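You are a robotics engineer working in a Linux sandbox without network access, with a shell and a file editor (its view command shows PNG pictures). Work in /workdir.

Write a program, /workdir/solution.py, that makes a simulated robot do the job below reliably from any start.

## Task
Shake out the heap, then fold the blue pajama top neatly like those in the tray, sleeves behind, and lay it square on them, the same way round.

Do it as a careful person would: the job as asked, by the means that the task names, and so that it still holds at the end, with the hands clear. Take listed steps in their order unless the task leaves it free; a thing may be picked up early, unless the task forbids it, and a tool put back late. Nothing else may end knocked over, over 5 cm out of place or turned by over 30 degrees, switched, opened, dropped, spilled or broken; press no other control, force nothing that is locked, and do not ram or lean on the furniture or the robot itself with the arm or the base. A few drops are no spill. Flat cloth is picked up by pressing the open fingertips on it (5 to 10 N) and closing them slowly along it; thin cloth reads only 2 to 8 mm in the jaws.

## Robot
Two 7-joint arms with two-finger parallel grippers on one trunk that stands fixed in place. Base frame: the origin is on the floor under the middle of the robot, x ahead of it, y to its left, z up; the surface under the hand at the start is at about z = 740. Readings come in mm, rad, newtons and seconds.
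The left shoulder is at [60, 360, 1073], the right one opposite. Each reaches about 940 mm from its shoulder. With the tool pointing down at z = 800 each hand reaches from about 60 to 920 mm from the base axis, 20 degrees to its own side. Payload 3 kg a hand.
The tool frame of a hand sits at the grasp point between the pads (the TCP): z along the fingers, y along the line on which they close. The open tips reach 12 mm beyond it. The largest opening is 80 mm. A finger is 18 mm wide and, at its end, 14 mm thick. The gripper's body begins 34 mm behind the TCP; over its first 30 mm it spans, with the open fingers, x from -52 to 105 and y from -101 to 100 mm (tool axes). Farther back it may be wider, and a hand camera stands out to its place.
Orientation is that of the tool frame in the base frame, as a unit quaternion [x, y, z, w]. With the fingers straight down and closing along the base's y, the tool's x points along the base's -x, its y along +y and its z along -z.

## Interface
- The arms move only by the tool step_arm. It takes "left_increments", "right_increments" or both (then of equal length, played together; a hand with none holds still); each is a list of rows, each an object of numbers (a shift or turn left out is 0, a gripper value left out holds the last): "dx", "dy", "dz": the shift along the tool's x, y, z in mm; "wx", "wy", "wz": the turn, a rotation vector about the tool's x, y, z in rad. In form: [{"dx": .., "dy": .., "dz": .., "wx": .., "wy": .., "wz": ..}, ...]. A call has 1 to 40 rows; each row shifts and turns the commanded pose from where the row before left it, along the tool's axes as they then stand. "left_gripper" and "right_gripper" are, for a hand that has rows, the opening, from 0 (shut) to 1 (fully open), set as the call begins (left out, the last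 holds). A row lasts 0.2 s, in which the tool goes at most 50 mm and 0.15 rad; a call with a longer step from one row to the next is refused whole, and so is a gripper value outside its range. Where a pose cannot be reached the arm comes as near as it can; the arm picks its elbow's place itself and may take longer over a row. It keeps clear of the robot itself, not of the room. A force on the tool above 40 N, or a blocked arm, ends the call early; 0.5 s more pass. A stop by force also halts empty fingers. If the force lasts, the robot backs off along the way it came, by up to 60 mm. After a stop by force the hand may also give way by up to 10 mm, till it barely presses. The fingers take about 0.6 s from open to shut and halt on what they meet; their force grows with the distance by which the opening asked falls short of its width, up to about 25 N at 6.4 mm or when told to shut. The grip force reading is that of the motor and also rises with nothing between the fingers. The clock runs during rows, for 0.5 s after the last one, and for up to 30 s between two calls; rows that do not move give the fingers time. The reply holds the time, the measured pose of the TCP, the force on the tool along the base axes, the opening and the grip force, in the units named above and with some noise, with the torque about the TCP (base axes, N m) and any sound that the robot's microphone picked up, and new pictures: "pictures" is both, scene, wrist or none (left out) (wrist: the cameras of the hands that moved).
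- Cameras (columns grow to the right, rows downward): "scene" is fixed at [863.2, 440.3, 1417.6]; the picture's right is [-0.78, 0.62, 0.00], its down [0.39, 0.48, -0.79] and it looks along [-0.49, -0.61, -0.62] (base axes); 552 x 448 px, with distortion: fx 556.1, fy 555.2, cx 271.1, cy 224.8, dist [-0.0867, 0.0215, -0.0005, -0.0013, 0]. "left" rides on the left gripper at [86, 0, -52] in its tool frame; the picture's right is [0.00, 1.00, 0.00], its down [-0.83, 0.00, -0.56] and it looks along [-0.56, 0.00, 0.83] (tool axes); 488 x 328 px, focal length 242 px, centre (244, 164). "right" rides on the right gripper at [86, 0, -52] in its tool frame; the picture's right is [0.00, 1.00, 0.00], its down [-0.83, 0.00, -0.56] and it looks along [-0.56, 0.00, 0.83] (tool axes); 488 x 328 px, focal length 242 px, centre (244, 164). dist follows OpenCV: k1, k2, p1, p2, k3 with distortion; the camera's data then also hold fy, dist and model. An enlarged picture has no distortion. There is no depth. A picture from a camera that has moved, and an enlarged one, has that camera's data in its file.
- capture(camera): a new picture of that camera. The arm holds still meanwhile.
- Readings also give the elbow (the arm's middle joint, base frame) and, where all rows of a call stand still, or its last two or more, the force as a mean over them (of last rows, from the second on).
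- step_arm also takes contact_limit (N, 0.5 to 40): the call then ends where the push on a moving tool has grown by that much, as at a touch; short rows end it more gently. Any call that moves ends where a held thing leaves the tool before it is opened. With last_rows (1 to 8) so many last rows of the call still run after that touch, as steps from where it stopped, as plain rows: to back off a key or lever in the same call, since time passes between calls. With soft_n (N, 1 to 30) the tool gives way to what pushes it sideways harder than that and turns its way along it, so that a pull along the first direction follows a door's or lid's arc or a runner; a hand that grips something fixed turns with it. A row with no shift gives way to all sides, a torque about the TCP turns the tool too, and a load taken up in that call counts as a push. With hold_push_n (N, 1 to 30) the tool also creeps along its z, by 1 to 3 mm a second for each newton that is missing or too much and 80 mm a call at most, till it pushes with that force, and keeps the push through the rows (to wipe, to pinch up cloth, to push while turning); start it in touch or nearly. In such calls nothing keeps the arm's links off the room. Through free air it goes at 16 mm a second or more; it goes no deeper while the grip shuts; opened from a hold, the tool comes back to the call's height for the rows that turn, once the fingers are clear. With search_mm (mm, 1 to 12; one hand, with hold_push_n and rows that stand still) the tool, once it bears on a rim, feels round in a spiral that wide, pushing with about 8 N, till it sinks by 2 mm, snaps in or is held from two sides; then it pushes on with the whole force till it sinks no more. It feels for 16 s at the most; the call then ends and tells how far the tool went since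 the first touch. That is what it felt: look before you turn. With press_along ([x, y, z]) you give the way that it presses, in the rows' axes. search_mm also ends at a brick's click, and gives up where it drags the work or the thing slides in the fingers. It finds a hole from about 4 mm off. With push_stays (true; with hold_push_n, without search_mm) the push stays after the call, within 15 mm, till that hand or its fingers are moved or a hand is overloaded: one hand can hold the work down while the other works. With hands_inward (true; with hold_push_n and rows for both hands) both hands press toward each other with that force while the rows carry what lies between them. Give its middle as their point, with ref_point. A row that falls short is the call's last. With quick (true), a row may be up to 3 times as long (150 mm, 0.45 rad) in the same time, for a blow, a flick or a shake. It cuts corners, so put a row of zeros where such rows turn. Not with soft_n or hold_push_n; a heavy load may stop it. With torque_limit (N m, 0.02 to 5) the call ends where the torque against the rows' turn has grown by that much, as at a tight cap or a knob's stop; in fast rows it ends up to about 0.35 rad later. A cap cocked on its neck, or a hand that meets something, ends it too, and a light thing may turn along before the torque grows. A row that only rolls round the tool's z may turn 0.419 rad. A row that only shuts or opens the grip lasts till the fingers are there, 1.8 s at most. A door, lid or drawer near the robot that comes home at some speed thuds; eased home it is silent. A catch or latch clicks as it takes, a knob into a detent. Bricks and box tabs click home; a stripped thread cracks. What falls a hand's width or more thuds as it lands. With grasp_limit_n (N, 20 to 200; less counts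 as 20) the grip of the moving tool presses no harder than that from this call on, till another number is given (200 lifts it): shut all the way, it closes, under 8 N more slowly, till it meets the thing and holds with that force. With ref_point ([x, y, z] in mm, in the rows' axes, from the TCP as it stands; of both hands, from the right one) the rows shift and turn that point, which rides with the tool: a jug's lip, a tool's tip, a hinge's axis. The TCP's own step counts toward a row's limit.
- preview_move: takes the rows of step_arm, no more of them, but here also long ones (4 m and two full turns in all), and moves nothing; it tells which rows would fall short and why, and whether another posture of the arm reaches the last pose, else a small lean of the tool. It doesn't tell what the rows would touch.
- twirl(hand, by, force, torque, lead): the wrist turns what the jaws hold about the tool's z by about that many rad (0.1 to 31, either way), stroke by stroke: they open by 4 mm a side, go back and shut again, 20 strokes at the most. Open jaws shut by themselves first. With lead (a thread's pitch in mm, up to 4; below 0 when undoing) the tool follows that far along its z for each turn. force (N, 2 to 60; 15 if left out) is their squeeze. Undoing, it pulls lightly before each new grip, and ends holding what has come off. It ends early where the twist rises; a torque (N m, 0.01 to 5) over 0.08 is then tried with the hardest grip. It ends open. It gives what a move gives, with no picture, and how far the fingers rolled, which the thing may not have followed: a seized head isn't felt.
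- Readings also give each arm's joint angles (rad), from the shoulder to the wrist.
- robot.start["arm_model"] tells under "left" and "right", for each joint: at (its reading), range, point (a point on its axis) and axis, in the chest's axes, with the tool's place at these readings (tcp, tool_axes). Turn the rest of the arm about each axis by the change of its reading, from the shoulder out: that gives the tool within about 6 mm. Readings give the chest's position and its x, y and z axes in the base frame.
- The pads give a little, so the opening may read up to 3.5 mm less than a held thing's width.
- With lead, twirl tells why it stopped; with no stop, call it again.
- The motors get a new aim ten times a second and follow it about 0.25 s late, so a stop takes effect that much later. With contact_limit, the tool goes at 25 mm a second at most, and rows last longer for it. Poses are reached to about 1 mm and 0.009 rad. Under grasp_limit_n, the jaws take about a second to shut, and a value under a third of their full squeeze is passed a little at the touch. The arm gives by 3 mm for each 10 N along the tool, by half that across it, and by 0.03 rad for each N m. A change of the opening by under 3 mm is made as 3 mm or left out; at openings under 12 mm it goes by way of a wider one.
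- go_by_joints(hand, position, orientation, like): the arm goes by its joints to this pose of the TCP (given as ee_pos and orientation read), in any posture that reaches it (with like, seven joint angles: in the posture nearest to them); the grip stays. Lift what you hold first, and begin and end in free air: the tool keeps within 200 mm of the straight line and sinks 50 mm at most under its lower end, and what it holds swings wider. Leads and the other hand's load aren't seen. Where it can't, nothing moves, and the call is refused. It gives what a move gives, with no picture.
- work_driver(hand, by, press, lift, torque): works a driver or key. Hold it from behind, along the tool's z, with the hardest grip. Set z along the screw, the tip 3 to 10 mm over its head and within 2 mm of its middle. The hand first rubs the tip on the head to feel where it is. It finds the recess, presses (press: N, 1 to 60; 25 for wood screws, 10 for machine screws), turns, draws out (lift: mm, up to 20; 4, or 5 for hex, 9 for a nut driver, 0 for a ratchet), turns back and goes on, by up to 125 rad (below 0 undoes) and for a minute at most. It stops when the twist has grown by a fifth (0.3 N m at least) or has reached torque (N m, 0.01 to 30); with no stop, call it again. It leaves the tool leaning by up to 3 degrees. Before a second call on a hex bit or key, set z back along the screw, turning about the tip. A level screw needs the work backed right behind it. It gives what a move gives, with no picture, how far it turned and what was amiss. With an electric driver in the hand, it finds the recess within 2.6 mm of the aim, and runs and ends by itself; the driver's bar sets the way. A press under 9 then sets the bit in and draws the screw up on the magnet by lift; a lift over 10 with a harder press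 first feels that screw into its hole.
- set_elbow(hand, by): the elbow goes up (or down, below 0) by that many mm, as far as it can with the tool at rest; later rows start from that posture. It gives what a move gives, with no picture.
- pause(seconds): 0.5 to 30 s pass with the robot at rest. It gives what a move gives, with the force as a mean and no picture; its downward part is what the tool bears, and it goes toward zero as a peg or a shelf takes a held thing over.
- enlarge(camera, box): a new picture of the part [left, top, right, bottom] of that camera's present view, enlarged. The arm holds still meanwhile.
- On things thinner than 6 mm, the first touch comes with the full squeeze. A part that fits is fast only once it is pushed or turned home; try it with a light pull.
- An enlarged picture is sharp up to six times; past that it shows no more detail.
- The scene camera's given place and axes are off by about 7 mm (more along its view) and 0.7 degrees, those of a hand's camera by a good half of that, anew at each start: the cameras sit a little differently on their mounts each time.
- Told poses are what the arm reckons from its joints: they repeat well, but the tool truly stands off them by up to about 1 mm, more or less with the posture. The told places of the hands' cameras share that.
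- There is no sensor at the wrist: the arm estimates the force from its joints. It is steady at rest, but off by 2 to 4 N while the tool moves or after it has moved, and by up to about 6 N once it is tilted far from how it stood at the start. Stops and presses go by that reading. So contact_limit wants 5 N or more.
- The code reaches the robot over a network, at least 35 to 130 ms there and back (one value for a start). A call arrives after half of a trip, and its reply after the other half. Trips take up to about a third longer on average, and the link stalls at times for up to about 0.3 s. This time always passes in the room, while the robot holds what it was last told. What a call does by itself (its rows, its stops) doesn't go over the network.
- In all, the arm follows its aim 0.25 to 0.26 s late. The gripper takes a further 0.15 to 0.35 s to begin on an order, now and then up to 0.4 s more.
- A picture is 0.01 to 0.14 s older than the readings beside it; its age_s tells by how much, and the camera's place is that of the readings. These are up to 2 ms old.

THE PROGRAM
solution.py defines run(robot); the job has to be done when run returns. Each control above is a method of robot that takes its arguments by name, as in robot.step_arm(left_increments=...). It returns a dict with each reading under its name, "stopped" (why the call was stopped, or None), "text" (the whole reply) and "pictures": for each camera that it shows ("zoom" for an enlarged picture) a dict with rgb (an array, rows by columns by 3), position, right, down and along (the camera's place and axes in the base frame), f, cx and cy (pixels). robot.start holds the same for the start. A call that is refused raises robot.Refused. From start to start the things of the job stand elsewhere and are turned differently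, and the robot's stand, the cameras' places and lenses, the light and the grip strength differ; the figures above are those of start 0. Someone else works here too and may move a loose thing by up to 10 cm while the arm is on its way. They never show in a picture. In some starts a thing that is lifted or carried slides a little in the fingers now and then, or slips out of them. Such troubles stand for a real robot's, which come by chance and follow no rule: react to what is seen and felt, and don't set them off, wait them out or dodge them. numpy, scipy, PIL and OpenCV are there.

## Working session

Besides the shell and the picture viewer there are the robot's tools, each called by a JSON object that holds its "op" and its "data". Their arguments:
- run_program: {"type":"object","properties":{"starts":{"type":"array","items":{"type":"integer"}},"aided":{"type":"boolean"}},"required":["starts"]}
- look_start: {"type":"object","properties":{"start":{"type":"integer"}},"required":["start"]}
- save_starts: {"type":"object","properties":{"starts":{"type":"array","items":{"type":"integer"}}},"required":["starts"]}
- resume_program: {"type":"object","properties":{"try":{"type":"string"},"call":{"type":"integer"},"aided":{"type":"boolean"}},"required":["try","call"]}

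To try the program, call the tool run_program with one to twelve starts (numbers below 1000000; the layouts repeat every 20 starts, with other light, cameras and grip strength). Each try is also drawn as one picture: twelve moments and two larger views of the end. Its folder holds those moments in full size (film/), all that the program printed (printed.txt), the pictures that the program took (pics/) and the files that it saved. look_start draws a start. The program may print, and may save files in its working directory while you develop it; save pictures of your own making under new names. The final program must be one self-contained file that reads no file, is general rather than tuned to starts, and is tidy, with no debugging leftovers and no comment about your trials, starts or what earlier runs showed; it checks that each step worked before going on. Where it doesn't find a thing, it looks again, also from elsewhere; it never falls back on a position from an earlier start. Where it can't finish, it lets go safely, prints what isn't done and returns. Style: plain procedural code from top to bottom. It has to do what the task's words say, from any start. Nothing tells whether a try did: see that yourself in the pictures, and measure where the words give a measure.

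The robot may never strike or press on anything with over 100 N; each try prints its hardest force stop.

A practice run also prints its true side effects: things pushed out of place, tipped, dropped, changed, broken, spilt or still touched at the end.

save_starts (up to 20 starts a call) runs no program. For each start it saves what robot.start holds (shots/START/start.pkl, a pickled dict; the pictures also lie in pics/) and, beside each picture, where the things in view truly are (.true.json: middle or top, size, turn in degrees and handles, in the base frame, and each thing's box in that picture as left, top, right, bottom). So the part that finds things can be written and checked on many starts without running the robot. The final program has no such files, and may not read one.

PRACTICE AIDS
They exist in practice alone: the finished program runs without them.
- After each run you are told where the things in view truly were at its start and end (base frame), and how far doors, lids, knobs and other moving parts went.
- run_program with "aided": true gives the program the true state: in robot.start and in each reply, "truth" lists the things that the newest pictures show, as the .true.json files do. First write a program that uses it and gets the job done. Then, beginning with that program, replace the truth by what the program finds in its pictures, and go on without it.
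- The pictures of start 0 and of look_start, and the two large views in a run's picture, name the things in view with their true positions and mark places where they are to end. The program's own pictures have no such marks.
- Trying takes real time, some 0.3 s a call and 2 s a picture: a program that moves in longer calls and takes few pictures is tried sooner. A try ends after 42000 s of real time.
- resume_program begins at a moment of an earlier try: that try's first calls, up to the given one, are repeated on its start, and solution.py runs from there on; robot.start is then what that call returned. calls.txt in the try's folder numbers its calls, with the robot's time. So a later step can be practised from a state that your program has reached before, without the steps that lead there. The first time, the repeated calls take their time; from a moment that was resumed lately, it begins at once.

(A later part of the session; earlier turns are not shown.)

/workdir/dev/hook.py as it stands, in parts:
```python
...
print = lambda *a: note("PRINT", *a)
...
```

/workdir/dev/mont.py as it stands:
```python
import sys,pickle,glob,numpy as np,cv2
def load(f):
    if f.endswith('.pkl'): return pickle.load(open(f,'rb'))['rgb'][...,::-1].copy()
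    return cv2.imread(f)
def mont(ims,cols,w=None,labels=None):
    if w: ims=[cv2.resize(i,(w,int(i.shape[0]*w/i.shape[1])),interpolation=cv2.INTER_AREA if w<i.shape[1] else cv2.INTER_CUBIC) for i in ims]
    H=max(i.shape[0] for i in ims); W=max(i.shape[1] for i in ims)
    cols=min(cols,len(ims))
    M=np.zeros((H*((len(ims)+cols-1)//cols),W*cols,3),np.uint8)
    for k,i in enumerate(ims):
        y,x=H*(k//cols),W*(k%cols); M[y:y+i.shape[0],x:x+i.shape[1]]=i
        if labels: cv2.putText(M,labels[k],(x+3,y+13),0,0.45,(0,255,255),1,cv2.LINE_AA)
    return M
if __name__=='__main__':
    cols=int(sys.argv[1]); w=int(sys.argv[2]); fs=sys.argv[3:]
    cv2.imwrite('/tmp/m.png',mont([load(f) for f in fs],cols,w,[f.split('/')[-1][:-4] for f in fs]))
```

View /tmp/m.png

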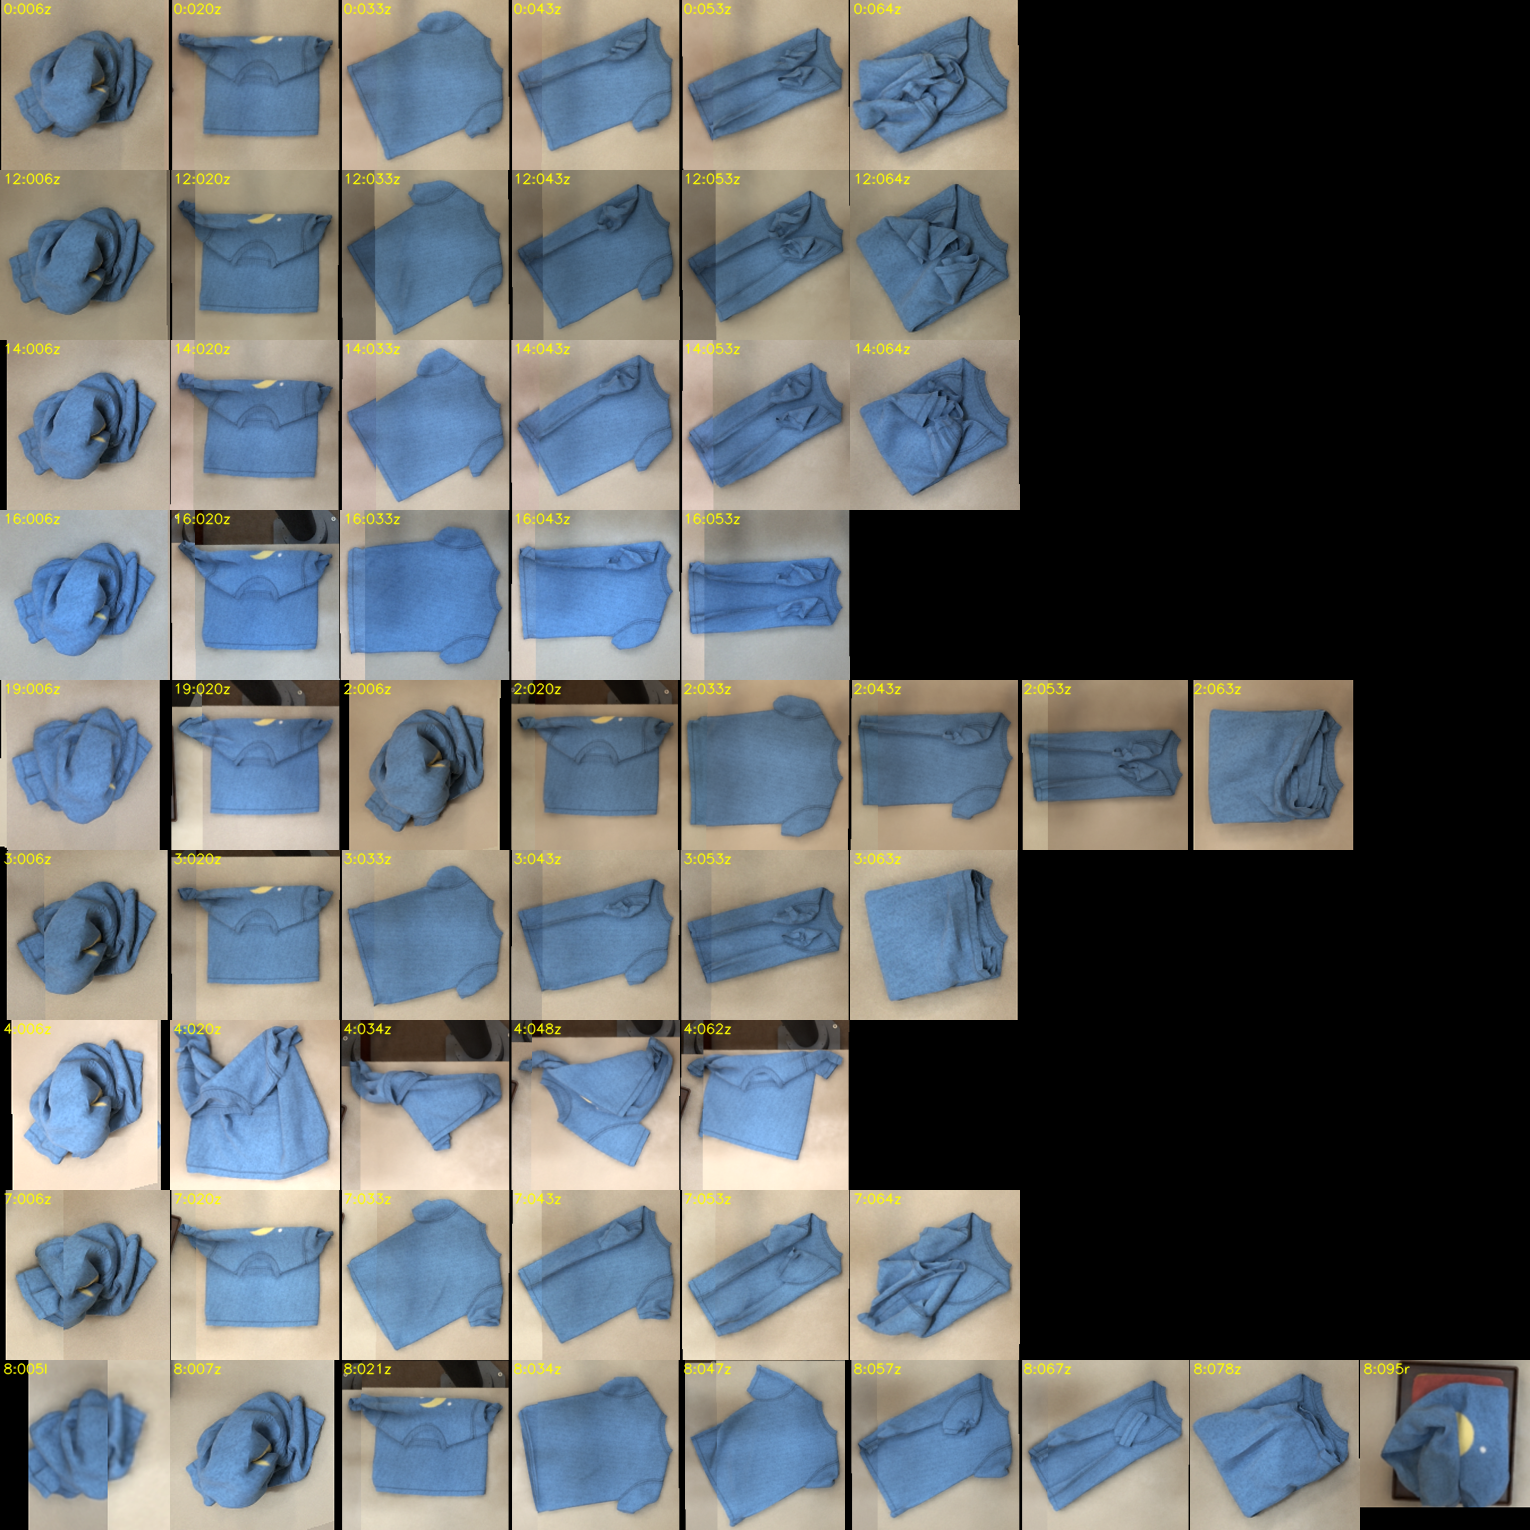

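```bash
cd /workdir/runs; ls 009_start3/*.png | tail -32 | tr '\n' ' '; echo; ls 009_start8/p0[89]*.png | tr '\n' ' '; python3 ../dev/mont.py 4 380 009_start8/p084r.png 009_start8/p085s.png 009_start8/p087l.png 009_start8/p087s.png 009_start8/p089l.png 009_start8/p091l.png 009_start8/p094l.png 009_start8/p096z.png 009_start3/p070r.png 009_start3/p071s.png 009_start3/p073l.png 009_start3/p073s.png 009_start3/p075l.png 009_start3/p077l.png 009_start3/p078s.png 009_start3/p064z.png
```

```text
009_start3/p055l.png 009_start3/p055r.png 009_start3/p058l.png 009_start3/p058r.png 009_start3/p058s.png 009_start3/p059l.png 009_start3/p059r.png 009_start3/p059s.png 009_start3/p060l.png 009_start3/p060r.png 009_start3/p060s.png 009_start3/p062l.png 009_start3/p062r.png 009_start3/p063z.png 009_start3/p064z.png 009_start3/p067r.png 009_start3/p070r.png 009_start3/p070s.png 009_start3/p071r.png 009_start3/p071s.png 009_start3/p072l.png 009_start3/p073l.png 009_start3/p073r.png 009_start3/p073s.png 009_start3/p074r.png 009_start3/p074s.png 009_start3/p075l.png 009_start3/p076r.png 009_start3/p076s.png 009_start3/p077l.png 009_start3/p078r.png 009_start3/p078s.png 
009_start8/p081r.png 009_start8/p084r.png 009_start8/p084s.png 009_start8/p085r.png 009_start8/p085s.png 009_start8/p086l.png 009_start8/p087l.png 009_start8/p087r.png 009_start8/p087s.png 009_start8/p088r.png 009_start8/p088s.png 009_start8/p089l.png 009_start8/p090r.png 009_start8/p090s.png 009_start8/p091l.png 009_start8/p092r.png 009_start8/p092s.png 009_start8/p094l.png 009_start8/p095r.png 009_start8/p096z.png 
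```

View /tmp/m.png

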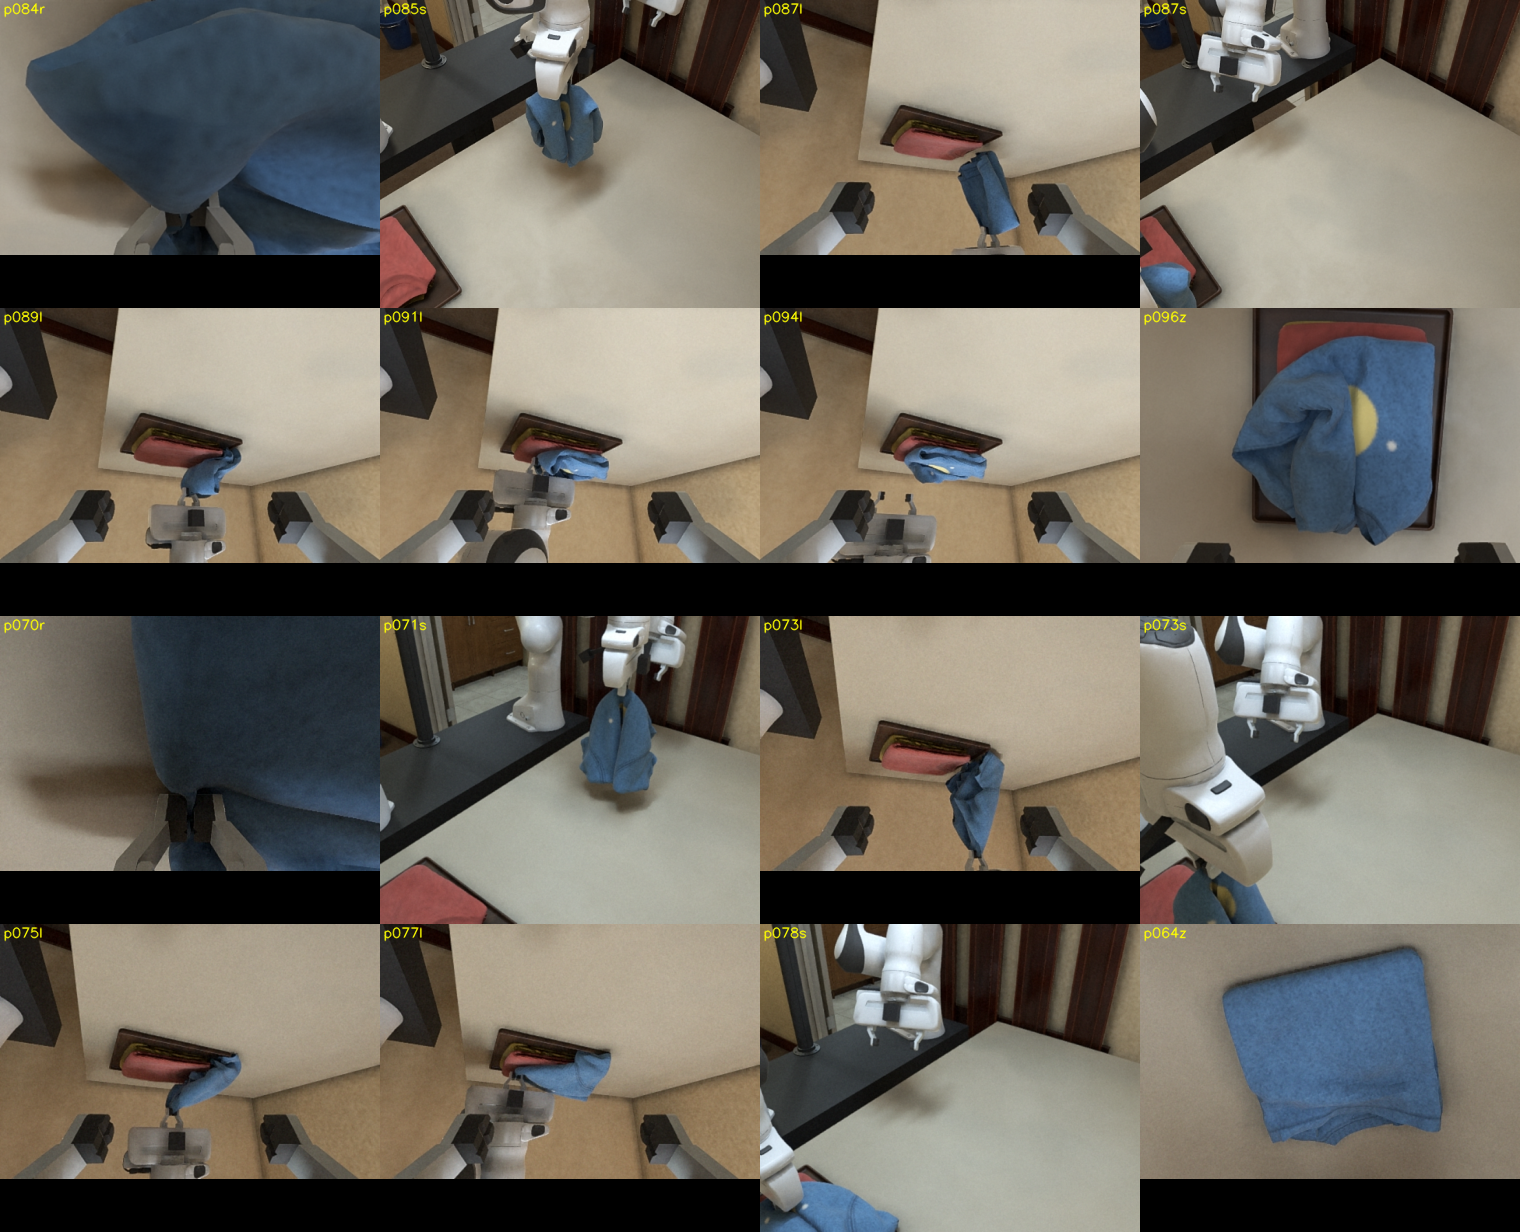

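```bash
cd /workdir/runs; tail -22 009_start19/trace.txt | cut -c1-220; echo ======16; tail -24 009_start16/trace.txt | cut -c1-220; echo =====0; tail -7 009_start0/trace.txt | cut -c1-330;  echo =====2; tail -6 009_start2/trace.txt | cut -c1-330; echo ====4; grep -n -E "!|^#" 009_start4/trace.txt | grep -v -E "picture|zoom" | sed -n 8,24p | cut -c1-200; tail -6 009_start4/trace.txt | cut -c1-330
```

```text
#24 t55.4 r407 step_arm 2 {hold_push_n:7} stop=None
    l [571.2, 337.3, 755.0] F[-1.50 0.10 5] gap 30.2 0.1 q[0.1, 0.5, -0.0, 2.3, 0.1, 0.3, -1.6] el[290 343 1304]
    r [578.0, 56.0, 754.9] F[-1.10 -2.70 5] gap 30.4 0.0 q[0.5, 0.8, 0.2, 1.7, -0.3, 0.6, -0.8] el[306 -209 1225]
    T {own_corners:[[592 352 741] [595 30 741] [351 -60 750] [337 372 762]] neck:[450 162 746] lies_open:0.66 top_z:774 corners:[[592 352 741] [322 388 761] [329 -57 756] [595 30 741]]}
#25 t61.0 r455 step_arm 1 {hold_push_n:7 pictures:both left_gripper:0 right_gripper:0} stop=None
    l [571.5, 337.4, 755.0] F[1.20 -1.20 7] gap 2.8 9.2 q[0.1, 0.5, -0.0, 2.3, 0.1, 0.3, -1.6] el[290 344 1304]
    r [577.9, 56.2, 754.9] F[-1.00 0.10 7] gap 2.8 12.1 q[0.5, 0.8, 0.2, 1.7, -0.3, 0.6, -0.8] el[306 -209 1225]
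    T {own_corners:[[581 351 741] [587 30 741] [349 -60 751] [349 374 761]] neck:[460 162 746] lies_open:0.63 top_z:774 corners:[[581 351 741] [332 390 760] [333 -62 756] [587 30 741]]}
#26 t65.9 r501 step_arm 21 {left_gripper:0 right_gripper:0} stop=None
    l [696.9, 226.5, 1177.5] F[-0.50 1.60 0.90] gap 2.6 7.9 q[0.1, 0.3, 0.0, 1.5, 0.4, 1.4, -3.0] el[219 346 1358]
    r [414.9, 196.6, 1175.8] F[0.70 -0.70 -4] gap 2.4 10.6 q[0.6, 0.1, 0.4, 1.9, 0.5, 0.7, 0.5] el[123 -283 1384]
    T {own_corners:[[712 213 1163] [404 188 1154] [367 190 834] [716 182 853]] neck:[536 230 774] lies_open:0.15 top_z:1176 corners:[[721 231 820] [394 262 825] [368 188 842] [737 189 869]]}
#27 t68.0 r522 step_arm 7 {quick:True pictures:both} stop=None
    l [696.6, 227.1, 1175.4] F[0.20 -0.60 -1.40] gap 2.6 8.6 q[0.1, 0.3, 0.0, 1.5, 0.4, 1.4, -3.0] el[218 348 1358]
    r [416.4, 195.9, 1174.6] F[1.90 -0.40 -1.70] gap 2.4 10.7 q[0.5, 0.1, 0.4, 1.9, 0.5, 0.7, 0.5] el[123 -284 1384]
    T {own_corners:[[711 213 1161] [409 189 1152] [371 184 821] [712 199 842]] neck:[545 215 763] lies_open:0.13 top_z:1175 corners:[[726 189 846] [736 242 819] [364 217 842] [360 187 825]]}
#28 t72.0 r557 step_arm 6 {pictures:both} stop=stopped in row 6 (left hand): the arm was blocked (arm near the other arm); the commanded pose is now the measured one
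    l [673.4, 442.3, 1162.1] F[-0.20 5 -2.80] gap 2.6 8.0 q[-1.0, 0.8, 1.3, 1.2, -0.3, 1.8, -2.8] el[258 527 1272]
    r [389.2, 408.4, 1161.9] F[-0.80 2.00 -3] gap 2.4 10.4 q[1.0, 0.6, 0.2, 1.2, -0.3, 0.7, 1.2] el[174 -137 1283]
    ! stops so far: 1
    ! stopped in row 6 (left hand): the arm was blocked (arm near the other arm); the commanded pose is now the measured one
    T {own_corners:[[685 427 1147] [387 402 1136] [359 416 818] [688 437 829]] neck:[509 474 758] lies_open:0.22 top_z:1167 corners:[[701 430 828] [699 490 808] [369 491 814] [362 405 831]]}
======16
#54 t-1.0 r947 enlarge 0 {camera:right box:[137 49 273 253]} stop=None
    T {own_corners:[[699 -142 759] [528 -122 756] [543 169 764] [680 192 767]] neck:[611 277 742] lies_open:0.55 top_z:776 corners:[[732 -142 745] [705 269 751] [518 263 752] [532 -144 749]]}
#55 t108.0 r948 set_elbow 0 {hand:right by:250} stop=None
    l [560.2, 237.2, 1169.8] F[0.80 -0.60 -0.10] gap 79.8 0.1 q[0.3, -0.1, -0.0, 2.0, -0.1, 1.4, -1.2] el[101 348 1397]
    r [562.1, -92.5, 1170.0] F[0.70 -1.00 0.50] gap 80.0 0.1 q[-1.7, -0.1, 2.2, 1.7, -0.0, 1.4, -1.1] el[138 -290 1382]
    ! right hand out of reach, approached as far as the arm can: row 1
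    T {own_corners:[[699 -142 759] [528 -122 756] [543 169 764] [680 192 767]] neck:[611 277 742] lies_open:0.55 top_z:776 corners:[[732 -142 745] [705 269 751] [518 263 752] [532 -144 749]]}
#56 t113.3 r952 step_arm 11 {pictures:wrist left_gripper:0.55 right_gripper:0.55} stop=None
    l [704.2, -114.4, 871.8] F[1.20 0 -0.20] gap 43.8 0.1 q[0.2, 1.0, 0.7, 1.2, -0.8, 0.8, 0.5] el[350 250 1175]
    r [572.0, -131.2, 863.8] F[-1.90 0.20 2.10] gap 43.8 0.0 q[-2.5, -0.4, 2.9, 2.5, -0.1, -0.3, 0.3] el[223 -259 1337]
    ! left hand out of reach, approached as far as the arm can: row 11 (row 11: the arm would meet the other arm; short by 11.0 mm and 0.035 rad)
    T {own_corners:[[699 -142 759] [528 -122 756] [543 169 764] [680 192 767]] neck:[611 277 742] lies_open:0.55 top_z:776 corners:[[732 -142 745] [705 269 751] [518 263 752] [532 -144 749]]}
#57 t114.8 r958 step_arm 4 {} stop=None
    l [709.8, -121.6, 762.0] F[0.10 0.40 0.30] gap 43.8 0.1 q[0.3, 1.3, 0.6, 1.1, -0.9, 0.7, 0.6] el[356 225 1101]
    r [573.5, -130.4, 762.3] F[-1.10 -0.40 2.10] gap 43.8 0.0 q[-2.3, -0.7, 2.7, 2.3, -0.4, -0.5, 0.7] el[269 -188 1255]
    T {own_corners:[[697 -143 746] [533 -122 759] [543 169 764] [680 192 767]] neck:[611 277 742] lies_open:0.55 top_z:776 corners:[[734 -139 742] [705 269 751] [518 263 752] [532 -144 751]]}
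#58 t115.8 r969 step_arm 2 {hold_push_n:7} stop=None
    l [711.1, -122.3, 759.4] F[1.00 0.50 4] gap 43.5 0.0 q[0.3, 1.3, 0.6, 1.1, -0.9, 0.7, 0.6] el[356 224 1097]
    r [574.8, -130.2, 761.4] F[-1.60 -0.30 2.30] gap 43.8 0.3 q[-2.3, -0.8, 2.7, 2.3, -0.4, -0.5, 0.7] el[270 -188 1254]
    T {own_corners:[[699 -144 743] [534 -123 759] [543 169 764] [681 192 767]] neck:[611 277 742] lies_open:0.56 top_z:776 corners:[[735 -140 742] [705 269 751] [518 263 752] [533 -144 751]]}
#59 t121.4 r1079 step_arm 1 {hold_push_n:7 pictures:both left_gripper:0 right_gripper:0} stop=None
    l [711.8, -123.5, 759.2] F[-0.30 0.40 7] gap 6.4 3.6 q[0.3, 1.3, 0.6, 1.0, -0.9, 0.7, 0.6] el[356 223 1096]
    r [577.1, -128.9, 757.8] F[-2.40 -0.50 6] gap 0.9 30.0 q[-2.3, -0.8, 2.7, 2.3, -0.4, -0.5, 0.7] el[272 -186 1250]
    T {own_corners:[[709 -128 743] [543 -134 759] [547 163 764] [684 183 767]] neck:[616 271 742] lies_open:0.54 top_z:776 corners:[[733 -138 747] [714 262 748] [524 257 753] [533 -146 744]]}
=====0
#75 t-1.0 r1548 capture 0 {camera:left} stop=None
    T {own_corners:[[435 -344 834] [443 -334 788] [562 -341 741] [597 -204 757]] neck:[494 -203 745] lies_open:0.23 top_z:927 corners:[[615 -271 760] [593 -196 757] [395 -305 877] [509 -411 788]]}
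#76 t149.6 r1595 step_arm 9 {pictures:both} stop=None
    l [331.4, 4.9, 952.6] F[-1.30 -1.40 -2.80] gap 79.9 0.0 q[0.5, -0.2, 0.5, 2.7, 1.2, 0.1, -1.2] el[49 316 1396]
    r [351.0, -404.3, 831.2] F[-0.50 -1.40 -2.70] gap 6.4 7.6 q[-1.4, -0.8, 1.6, 3.0, 2.0, 1.0, -3.6] el[95 -118 1289]
    ! right hand out of reach, approached as far as the arm can: row 7 (row 7: joint 4, 7 at its end (1 is at the shoulder); short by 14.0 mm and 0.0 rad)
    T {own_corners:[[400 -367 800] [441 -337 788] [562 -346 741] [547 -218 790]] neck:[499 -204 744] lies_open:0.27 top_z:855 corners:[[588 -333 767] [545 -212 778] [332 -347 825] [368 -438 839]]}
=====2
    r [399.8, -354.3, 815.6] F[1.30 -0.50 1.20] gap 3.2 31.8 q[-1.7, 0.7, 1.2, 2.8, -2.3, 0.4, -0.2] el[101 -595 1297]
    ! the right forearm leant on something, up to 94 N
    ! hardest press of base, trunk or arm so far: 85 N
    ! stops so far: 1
    ! stopped in row 8 (right hand): the arm was blocked (forearm on something outside); the commanded pose is now the measured one
    T {own_corners:[[549 -256 758] [590 -359 774] [621 -394 744] [582 -250 761]] neck:[551 -307 788] lies_open:0.26 top_z:851 corners:[[628 -407 744] [589 -238 780] [408 -309 807] [464 -428 799]]}
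====4
50:#14 t25.6 r159 step_arm 1 {} stop=None
58:#16 t31.6 r243 step_arm 16 {} stop=None
66:#18 t34.1 r271 step_arm 3 {} stop=None
74:#20 t-1.0 r278 enlarge 0 {camera:left box:[161 72 321 218]} stop=None
76:#21 t-1.0 r278 enlarge 0 {camera:right box:[172 103 327 237]} stop=None
82:#23 t44.1 r289 step_arm 4 {} stop=None
86:#24 t45.1 r300 step_arm 2 {hold_push_n:7} stop=None
94:#26 t53.2 r435 step_arm 21 {left_gripper:0 right_gripper:0} stop=None
98:#27 t55.4 r477 step_arm 16 {contact_limit:5} stop=stopped in row 4 (right hand): the force on the tool changed by as much as was asked; the commanded pose now lies on the row's line, as far along a
101:    ! stopped in row 4 (right hand): the force on the tool changed by as much as was asked; the commanded pose now lies on the row's line, as far along as the tool got
103:#28 t57.0 r506 step_arm 1 {} stop=None
111:#30 t64.5 r672 step_arm 16 {} stop=None
119:#32 t68.0 r751 step_arm 3 {} stop=None
127:#34 t-1.0 r762 enlarge 0 {camera:left box:[150 58 276 245]} stop=None
129:#35 t-1.0 r762 enlarge 0 {camera:right box:[213 58 356 245]} stop=None
135:#37 t76.5 r787 step_arm 4 {} stop=None
139:#38 t77.5 r819 step_arm 2 {hold_push_n:7} stop=None
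#73 t170.2 r2017 step_arm 3 {} stop=None
    l [759.5, -130.9, 770.4] F[0.90 2.60 7] gap 39.6 0.0 q[-2.1, -1.4, 2.5, 1.0, 1.3, 0.4, -1.5] el[276 115 1059]
    r [481.5, -142.2, 770.9] F[1.20 2.20 -3] gap 39.6 0.1 q[0.3, 0.6, -0.1, 2.6, -0.8, -0.6, -0.6] el[293 -286 1289]
    ! left hand out of reach, approached as far as the arm can: row 1 (row 1: the arm would meet the other arm; short by 22.0 mm and 0.0 rad)
    ! right hand out of reach, approached as far as the arm can: row 1 (row 1: the arm would meet the other arm; short by 12.0 mm and 0.0 rad)
    T {own_corners:[[774 -170 745] [526 -151 742] [476 142 741] [774 141 741]] neck:[618 258 742] lies_open:0.86 top_z:769 corners:[[801 204 749] [448 204 749] [521 -159 748] [774 -170 745]]}
```

```bash
cd /workdir; ls shots/0 shots/0/pics; python3 - <<'E'
import json,glob,numpy as np,pickle
for k in range(20):
    T={}
    for f in glob.glob(f'shots/{k}/pics/*.true.json')+glob.glob(f'shots/{k}/*.true.json'):
        j=json.load(open(f)); j=j if isinstance(j,list) else j.get('things',j)
        for b in j: T[b['name']]=b
    r=T.get('folded red pajama top') or T.get('valet tray')
    if r is None: print(k,'none',list(T)); continue
    m=np.array(r['middle'][:2]) if 'middle' in r else np.array(r['center'][:2]); yaw=[v for kk,v in r.items() if 'yaw' in kk or 'turn' in kk][0]
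    h=np.radians(yaw+90); a=np.array([np.cos(h),np.sin(h)]); l=np.array([-a[1],a[0]])
    L=np.array([60,360,1073]);R=np.array([60,-360,1073])
    d=lambda p,z,S:np.linalg.norm(np.r_[p,z]-S)
    print(k,m,round(yaw+90),'L start %.0f end %.0f farlow %.0f | R end horiz %.0f'%(d(m+a*114+l*78,1010,L),d(m-a*100+l*78,815,L),d(m+a*100+l*78,815,L),np.linalg.norm(m-a*100-l*78-R[:2])),[n for n in T if 'pajama' not in n and 'tray' not in n])
s=pickle.load(open('shots/0/start.pkl','rb')); print(s['arm_model']['left'])
E
```

```text
shots/0:
pics
start.pkl

shots/0/pics:
000_left.json
000_left.png
000_left.true.json
000_right.json
000_right.png
000_right.true.json
000_scene.json
000_scene.png
000_scene.true.jsonTraceback (most recent call last):
  File "<stdin>", line 9, in <module>
KeyError: 'center'
```

```bash
cd /workdir; python3 - <<'E'
import json,glob,numpy as np,pickle
print(open('shots/0/pics/000_right.true.json').read()[:900].replace('\n','').replace('  ',''))
s=pickle.load(open('shots/0/start.pkl','rb')); print(s['arm_model']['left']); print(s['arm_model']['right'])
E
```

```text
{"time_s": 0.0, "things": [{"name": "blue pajama top", "centre": [562.0, 17.0, 772.0], "corners": [[647.0, -51.0, 742.0], [519.0, 131.0, 743.0], [477.0, 92.0, 744.0], [579.0, -109.0, 748.0]], "top_z": 851.0, "own_corners": [[484.0, 33.0, 741.0], [557.0, 22.0, 741.0], [585.0, -91.0, 741.0], [528.0, 105.0, 741.0]], "lies_open": 0.2, "neck": [638.0, -26.0, 745.0], "box": [320, 55, 467, 168]}, {"name": "folded red pajama top", "centre": [398.0, -373.0, 776.0], "size": [189.0, 229.0, 21.0], "yaw": -61.0, "tilt": 0, "foot_top_z": [766.0, 787.0], "box": [68, 0, 239, 94]}, {"name": "folded yellow pajama top", "centre": [401.0, -385.0, 755.0], "size": [189.0, 229.0, 21.0], "yaw": -63.0, "tilt": 0, "foot_top_z":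 [743.0, 767.0]}, {"name": "valet tray", "centre": [400.0, -378.0, 747.0], "size": [240.0, 280.0, 14.0], "yaw": -62.0, "tilt": 0, "foot_top_z": [740.0, 754.0], "box": [51, 0, 268, 121]}]}
{'at': [0.09006, 0.12339, 0.08796, 2.0752, -0.01309, 0.94352, 0.18413], 'range': [[-2.86234, 2.86234], [-1.72788, 1.72788], [-2.86234, 2.86234], [0.10472, 3.03687], [-2.86234, 2.86234], [-0.57596, 3.12414], [-3.64774, 2.07694]], 'point': [[60.0, 360.0, 0.0], [60.0, 360.0, 0.0], [98.7, 356.5, 313.6], [179.3, 342.0, 303.5], [532.7, 276.9, 144.8], [532.7, 276.9, 144.8], [619.2, 260.7, 37.8]], 'axis': [[0.0, 0.0, -1.0], [0.0899, 0.9959, 0.0], [-0.1226, 0.0111, -0.9924], [0.1764, 0.9843, -0.0108], [-0.7957, 0.149, 0.587], [0.184, 0.9829, -0.0002], [0.0002, 0.0001, 1.0]], 'slides': [False, False, False, False, False, False, False], 'tcp': [619.1, 260.7, -62.2], 'tool_axes': [[-1.0, 0.0009, 0.0002], [0.0009, 1.0, -0.0001], [-0.0002, -0.0001, -1.0]]}
{'at': [0.11973, -0.36844, 0.13003, 2.36632, 0.05184, 1.14022, 0.21974], 'range': [[-2.86234, 2.86234], [-1.72788, 1.72788], [-2.86234, 2.86234], [0.10472, 3.03687], [-2.86234, 2.86234], [-0.57596, 3.12414], [-3.64774, 2.07694]], 'point': [[60.0, -360.0, 0.0], [60.0, -360.0, 0.0], [-53.0, -373.6, 294.8], [21.5, -353.9, 324.3], [394.8, -266.1, 239.3], [394.8, -266.1, 239.3], [480.8, -246.9, 132.4]], 'axis': [[0.0, 0.0, 1.0], [-0.1195, 0.9928, 0.0], [-0.3576, -0.0431, 0.9329], [-0.2386, 0.97, -0.0467], [0.8873, 0.1982, -0.4163], [-0.2179, 0.976, 0.0004], [0.001, 0.0007, -1.0]], 'slides': [False, False, False, False, False, False, False], 'tcp': [480.9, -246.8, 32.4], 'tool_axes': [[-1.0, 0.0001, -0.001], [0.0001, 1.0, 0.0007], [0.001, 0.0007, -1.0]]}
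```

View /workdir/runs/009_start2/film.png

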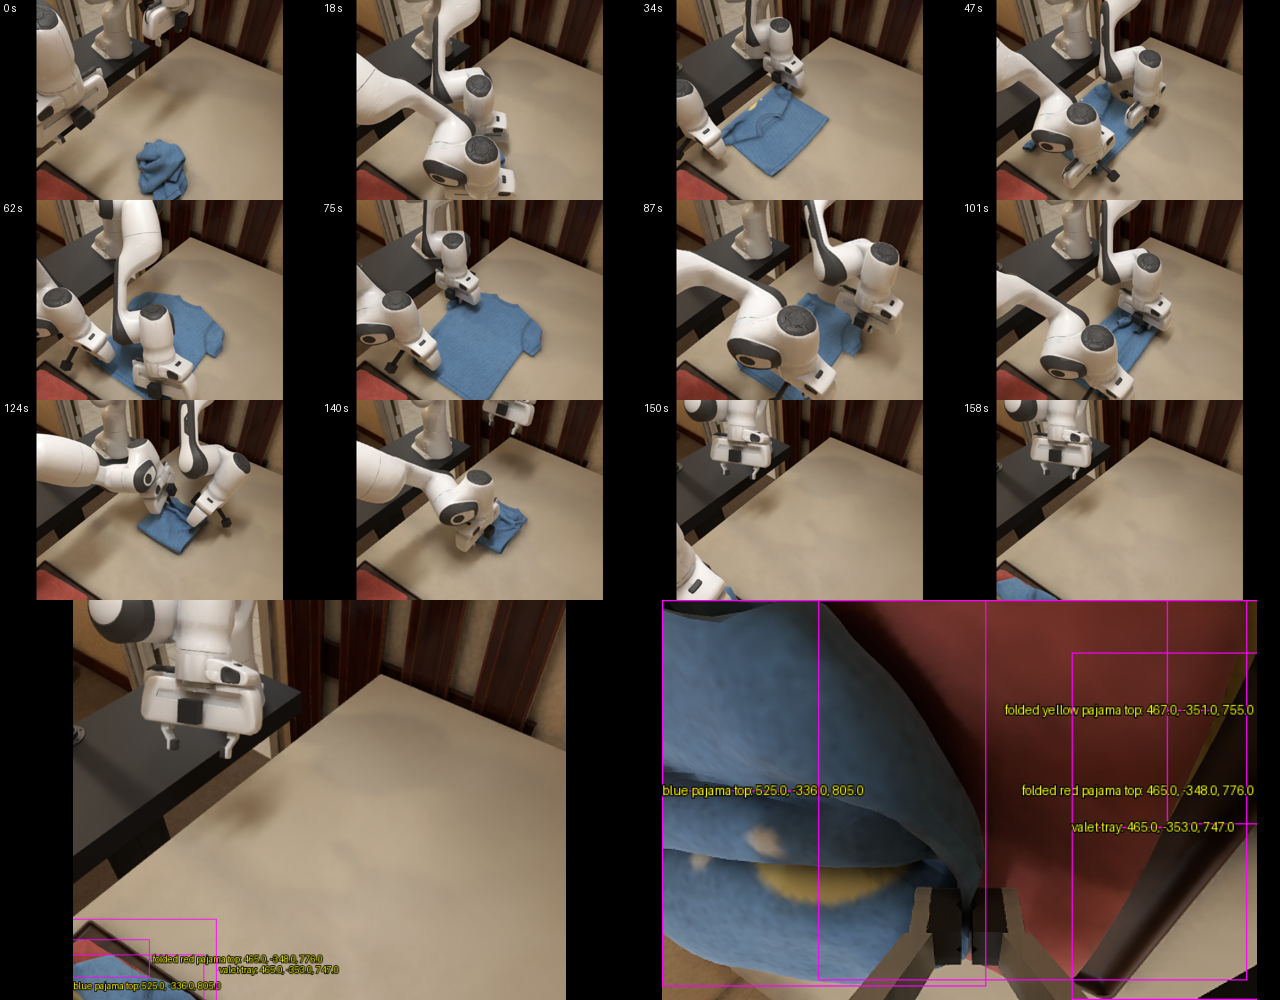

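```bash
cd /workdir; cat > dev/lay.py <<'E'
import json,glob,numpy as np,pickle
LAY={}
for k in range(20):
    T={}
    for f in glob.glob(f'/workdir/shots/{k}/pics/*.true.json'):
        for b in json.load(open(f))['things']: T[b['name']]=b
    r=T.get('folded red pajama top') or T.get('valet tray')
    LAY[k]=dict(pile=(np.array(r['centre'][:2]),r['yaw']+90) if r else None,heap=np.array(T['blue pajama top']['centre'][:2]),others=[n for n in T if 'pajama' not in n and 'tray' not in n])
E
python3 - <<'E'
exec(open('/workdir/dev/lay.py').read())
for k,l_ in LAY.items():
    m,hh=l_['pile']; h=np.radians(hh); a=np.array([np.cos(h),np.sin(h)]); l=np.array([-a[1],a[0]])
    L=np.array([60,360,1073]);R=np.array([60,-360,1073])
    d=lambda p,z,S:np.linalg.norm(np.r_[p,z]-S)
    print(k,m,round(hh),'heap',l_['heap'],'L start %.0f end %.0f farlow %.0f | R end horiz %.0f'%(d(m+a*114+l*78,1010,L),d(m-a*100+l*78,815,L),d(m+a*100+l*78,815,L),np.linalg.norm(m-a*100-l*78-R[:2])),l_['others'])
E
grep -h scene runs/009_*/log.txt | cut -c1-200
```

```text
0 [ 398. -373.] 29 heap [562.  17.] L start 732 end 788 farlow 772 | R end horiz 316 []
1 [ 434. -211.] 4 heap [662. 170.] L start 687 end 624 farlow 723 | R end horiz 287 []
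2 [ 465. -348.] 8 heap [642. -27.] L start 799 end 754 farlow 831 | R end horiz 327 []
3 [ 436. -448.] 0 heap [686. -84.] L start 881 end 822 farlow 909 | R end horiz 322 []
4 [ 532. -364.] -17 heap [694.   4.] L start 914 end 781 farlow 936 | R end horiz 357 []
5 [ 477. -355.] 22 heap [623. -36.] L start 779 end 785 farlow 815 | R end horiz 369 []
6 [ 475. -322.] -5 heap [651.  21.] L start 817 end 725 farlow 845 | R end horiz 310 []
7 [ 383. -350.] -16 heap [ 652. -122.] L start 809 end 705 farlow 837 | R end horiz 209 []
8 [ 476. -488.] -2 heap [ 704. -213.] L start 942 end 869 farlow 966 | R end horiz 373 []
9 [ 445. -349.] -15 heap [664.  26.] L start 842 end 729 farlow 868 | R end horiz 271 []
10 [ 531. -363.] -10 heap [648.  53.] L start 896 end 782 farlow 920 | R end horiz 364 []
11 [ 437. -301.] -1 heap [679.  74.] L start 767 end 694 farlow 798 | R end horiz 276 []
12 [ 376. -413.] 25 heap [630.   3.] L start 762 end 811 farlow 801 | R end horiz 307 []
13 [ 455. -400.] 5 heap [ 656. -139.] L start 841 end 792 farlow 871 | R end horiz 328 []
14 [ 404. -434.] -26 heap [656. -23.] L start 913 end 782 farlow 935 | R end horiz 242 []
15 [ 511. -288.] -22 heap [686. 125.] L start 854 end 712 farlow 878 | R end horiz 331 []
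16 [ 547. -437.] 19 heap [710.  20.] L start 894 end 879 farlow 924 | R end horiz 456 []
17 [ 461. -247.] -1 heap [641.  15.] L start 743 end 660 farlow 775 | R end horiz 302 []
18 [ 420. -304.] -2 heap [707. -31.] L start 761 end 689 farlow 793 | R end horiz 258 []
19 [ 478. -188.] 4 heap [745. 177.] L start 703 end 626 farlow 737 | R end horiz 335 []
#4 t6 scene {pile:{frame:[[492 -321] -150] length:219 width:176 excess:4 fill:0.95 z:777 middle:[397 -376]} edge:176}
    lay_on_pile(robot, scene, packet)
#4 t6 scene {pile:{frame:[[475 -362] -153] length:216 width:175 excess:4 fill:0.96 z:780 middle:[378 -411]} edge:168}
    lay_on_pile(robot, scene, packet)
#4 t6 scene {pile:{frame:[[504 -479] 155] length:216 width:175 excess:3 fill:0.96 z:778 middle:[406 -433]} edge:174}
    lay_on_pile(robot, scene, packet)
#4 t6 scene {pile:{frame:[[651 -402] -160] length:216 width:174 excess:4 fill:0.96 z:779 middle:[549 -439]} edge:322}
    packet = fold_up(robot, scene, cloth, frame)
#4 t8 scene {pile:{frame:[[588 -182] -175] length:214 width:172 excess:4 fill:0.97 z:783 middle:[482 -191]} edge:272}
    cloth, frame = spread_out(robot, scene, np.array([560, 0]))
    near = spread_by(robot, scene, cloth, frame, list(hem_corners.values()), [LENGTH - 15] * 2, 0, frame[1] + P["hdir"])
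#4 t6 scene {pile:{frame:[[568 -330] -171] length:215 width:174 excess:4 fill:0.96 z:781 middle:[462 -347]} edge:272}
    lay_on_pile(robot, scene, packet)
#4 t7 scene {pile:{frame:[[539 -446] -178] length:215 width:174 excess:2.68 fill:0.96 z:778 middle:[432 -449]} edge:224}
    lay_on_pile(robot, scene, packet)
#4 t7 scene {pile:{frame:[[638 -400] 164] length:216 width:175 excess:4 fill:0.95 z:781 middle:[535 -370]} edge:322}
    near = spread_by(robot, scene, cloth, frame, list(hem_corners.values()), [LENGTH - 15] * 2, 0, frame[1] + P["hdir"])
#4 t6 scene {pile:{frame:[[486 -378] 166] length:217 width:174 excess:5 fill:0.95 z:777 middle:[381 -351]} edge:170}
    lay_on_pile(robot, scene, packet)
#4 t6 scene {pile:{frame:[[584 -492] -180] length:214 width:172 excess:4 fill:0.96 z:770 middle:[477 -492]} edge:266}
```

```bash
cd /workdir/runs; python3 ../dev/mont.py 4 380 009_start3/p055l.png 009_start3/p058l.png 009_start3/p059l.png 009_start3/p060l.png 009_start3/p055r.png 009_start3/p058r.png 009_start3/p059r.png 009_start3/p060r.png 009_start2/p058l.png 009_start2/p059l.png 009_start2/p060l.png 009_start2/p060r.png; for k in 3 2; do grep -A2 -E "^#(58|59|70|79) " 009_start$k/trace.txt | cut -c1-170; done; tail -3 009_start3/trace.txt | cut -c1-200
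```

```text
#58 t115.6 r1081 step_arm 1 {hold_push_n:7 pictures:both left_gripper:0 right_gripper:0} stop=None
    l [638.6, -123.3, 756.4] F[-2.70 1.10 6] gap 3.2 43.3 q[0.4, 1.2, 0.4, 1.2, -0.5, 0.9, -2.0] el[339 201 1134]
    r [510.1, -154.2, 758.7] F[-0.70 1.00 8] gap 3.8 43.7 q[-0.5, 0.7, 0.8, 2.3, -2.4, 0.5, 2.0] el[310 -438 1267]
--
#59 t122.0 r1308 step_arm 25 {pictures:both left_gripper:0 right_gripper:0} stop=None
    l [551.3, 211.1, 778.4] F[0.30 0.10 -1.00] gap 3.2 42.8 q[-0.4, 0.7, 0.6, 2.1, -0.3, 0.8, -2.5] el[307 406 1281]
    r [418.9, 175.5, 778.9] F[1.90 1.00 -0.10] gap 3.8 43.3 q[0.2, 0.9, 0.8, 1.9, -1.4, 0.6, 1.6] el[332 -246 1213]
--
#70 t141.6 r1532 step_arm 1 {hold_push_n:7 pictures:both right_gripper:0} stop=None
    l [420.8, 380.1, 999.2] F[-0.20 -0.40 -2.30] gap 80.0 0.1 q[-0.5, -0.4, 0.3, 2.7, 0.6, 1.1, -2.2] el[20 315 1394]
    r [515.5, 49.0, 758.6] F[-0.90 -0.50 7] gap 3.5 19.3 q[-1.8, -0.9, 2.5, 1.9, 0.8, 0.7, -0.0] el[166 -93 1229]
--
#79 t160.6 r1743 step_arm 4 {} stop=stopped in row 3 (right hand): the arm was blocked (arm near the robot's body); the commanded pose is now the measured one
    l [331.1, -69.4, 950.4] F[0.30 0.40 -0.60] gap 80.0 0.1 q[-0.5, 0.0, 1.6, 2.6, 0.8, -0.0, -0.8] el[98 287 1389]
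    r [337.7, -450.2, 810.0] F[-1.00 0.60 1.30] gap 50.2 0.0 q[-2.0, 0.1, 1.5, 3.0, -0.5, 0.1, -1.6] el[126 -417 1388]
#58 t118.5 r1069 step_arm 1 {hold_push_n:7 pictures:both left_gripper:0 right_gripper:0} stop=None
    l [636.1, -133.7, 756.9] F[0.60 -0.90 8] gap 3.2 31.9 q[0.4, 1.2, 0.4, 1.1, -0.5, 0.9, -2.2] el[336 194 1128]
    r [503.1, -136.4, 759.2] F[-0.70 -0.50 7] gap 5.8 3.2 q[-0.5, 0.7, 0.8, 2.3, -2.4, 0.5, 2.0] el[314 -427 1268]
--
#59 t124.2 r1252 step_arm 25 {pictures:both left_gripper:0 right_gripper:0} stop=None
    l [620.9, 212.6, 777.1] F[-0.40 -0.40 1.10] gap 3.2 31.7 q[-0.4, 0.8, 0.6, 1.8, -0.3, 0.9, -2.8] el[334 423 1239]
    r [488.2, 206.7, 778.2] F[-3 0.10 0.10] gap 3.6 32.0 q[0.3, 1.1, 0.8, 1.7, -1.4, 0.7, 1.5] el[340 -229 1178]
--
#70 t142.0 r1456 step_arm 1 {hold_push_n:7 pictures:both right_gripper:0} stop=None
    l [420.4, 379.3, 999.7] F[0.40 0.40 1.30] gap 79.9 0.1 q[-0.4, -0.4, 0.2, 2.7, 0.6, 1.1, -2.2] el[16 322 1394]
    r [561.8, 59.5, 759.2] F[-1.80 0.70 6] gap 3.2 32.1 q[0.1, 0.9, 0.6, 1.7, -0.8, 0.7, 1.1] el[344 -273 1208]
    ! stops so far: 1
    ! stopped in row 3 (right hand): the arm was blocked (arm near the robot's body); the commanded pose is now the measured one
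    T {own_corners:[[562 -369 782] [565 -488 793] [559 -454 753] [555 -334 755]] neck:[559 -455 778] lies_open:0.27 top_z:838 corners:[[583 -524 786] [562 -320 759] [365 -404 797] [359 -481 793]]}
```

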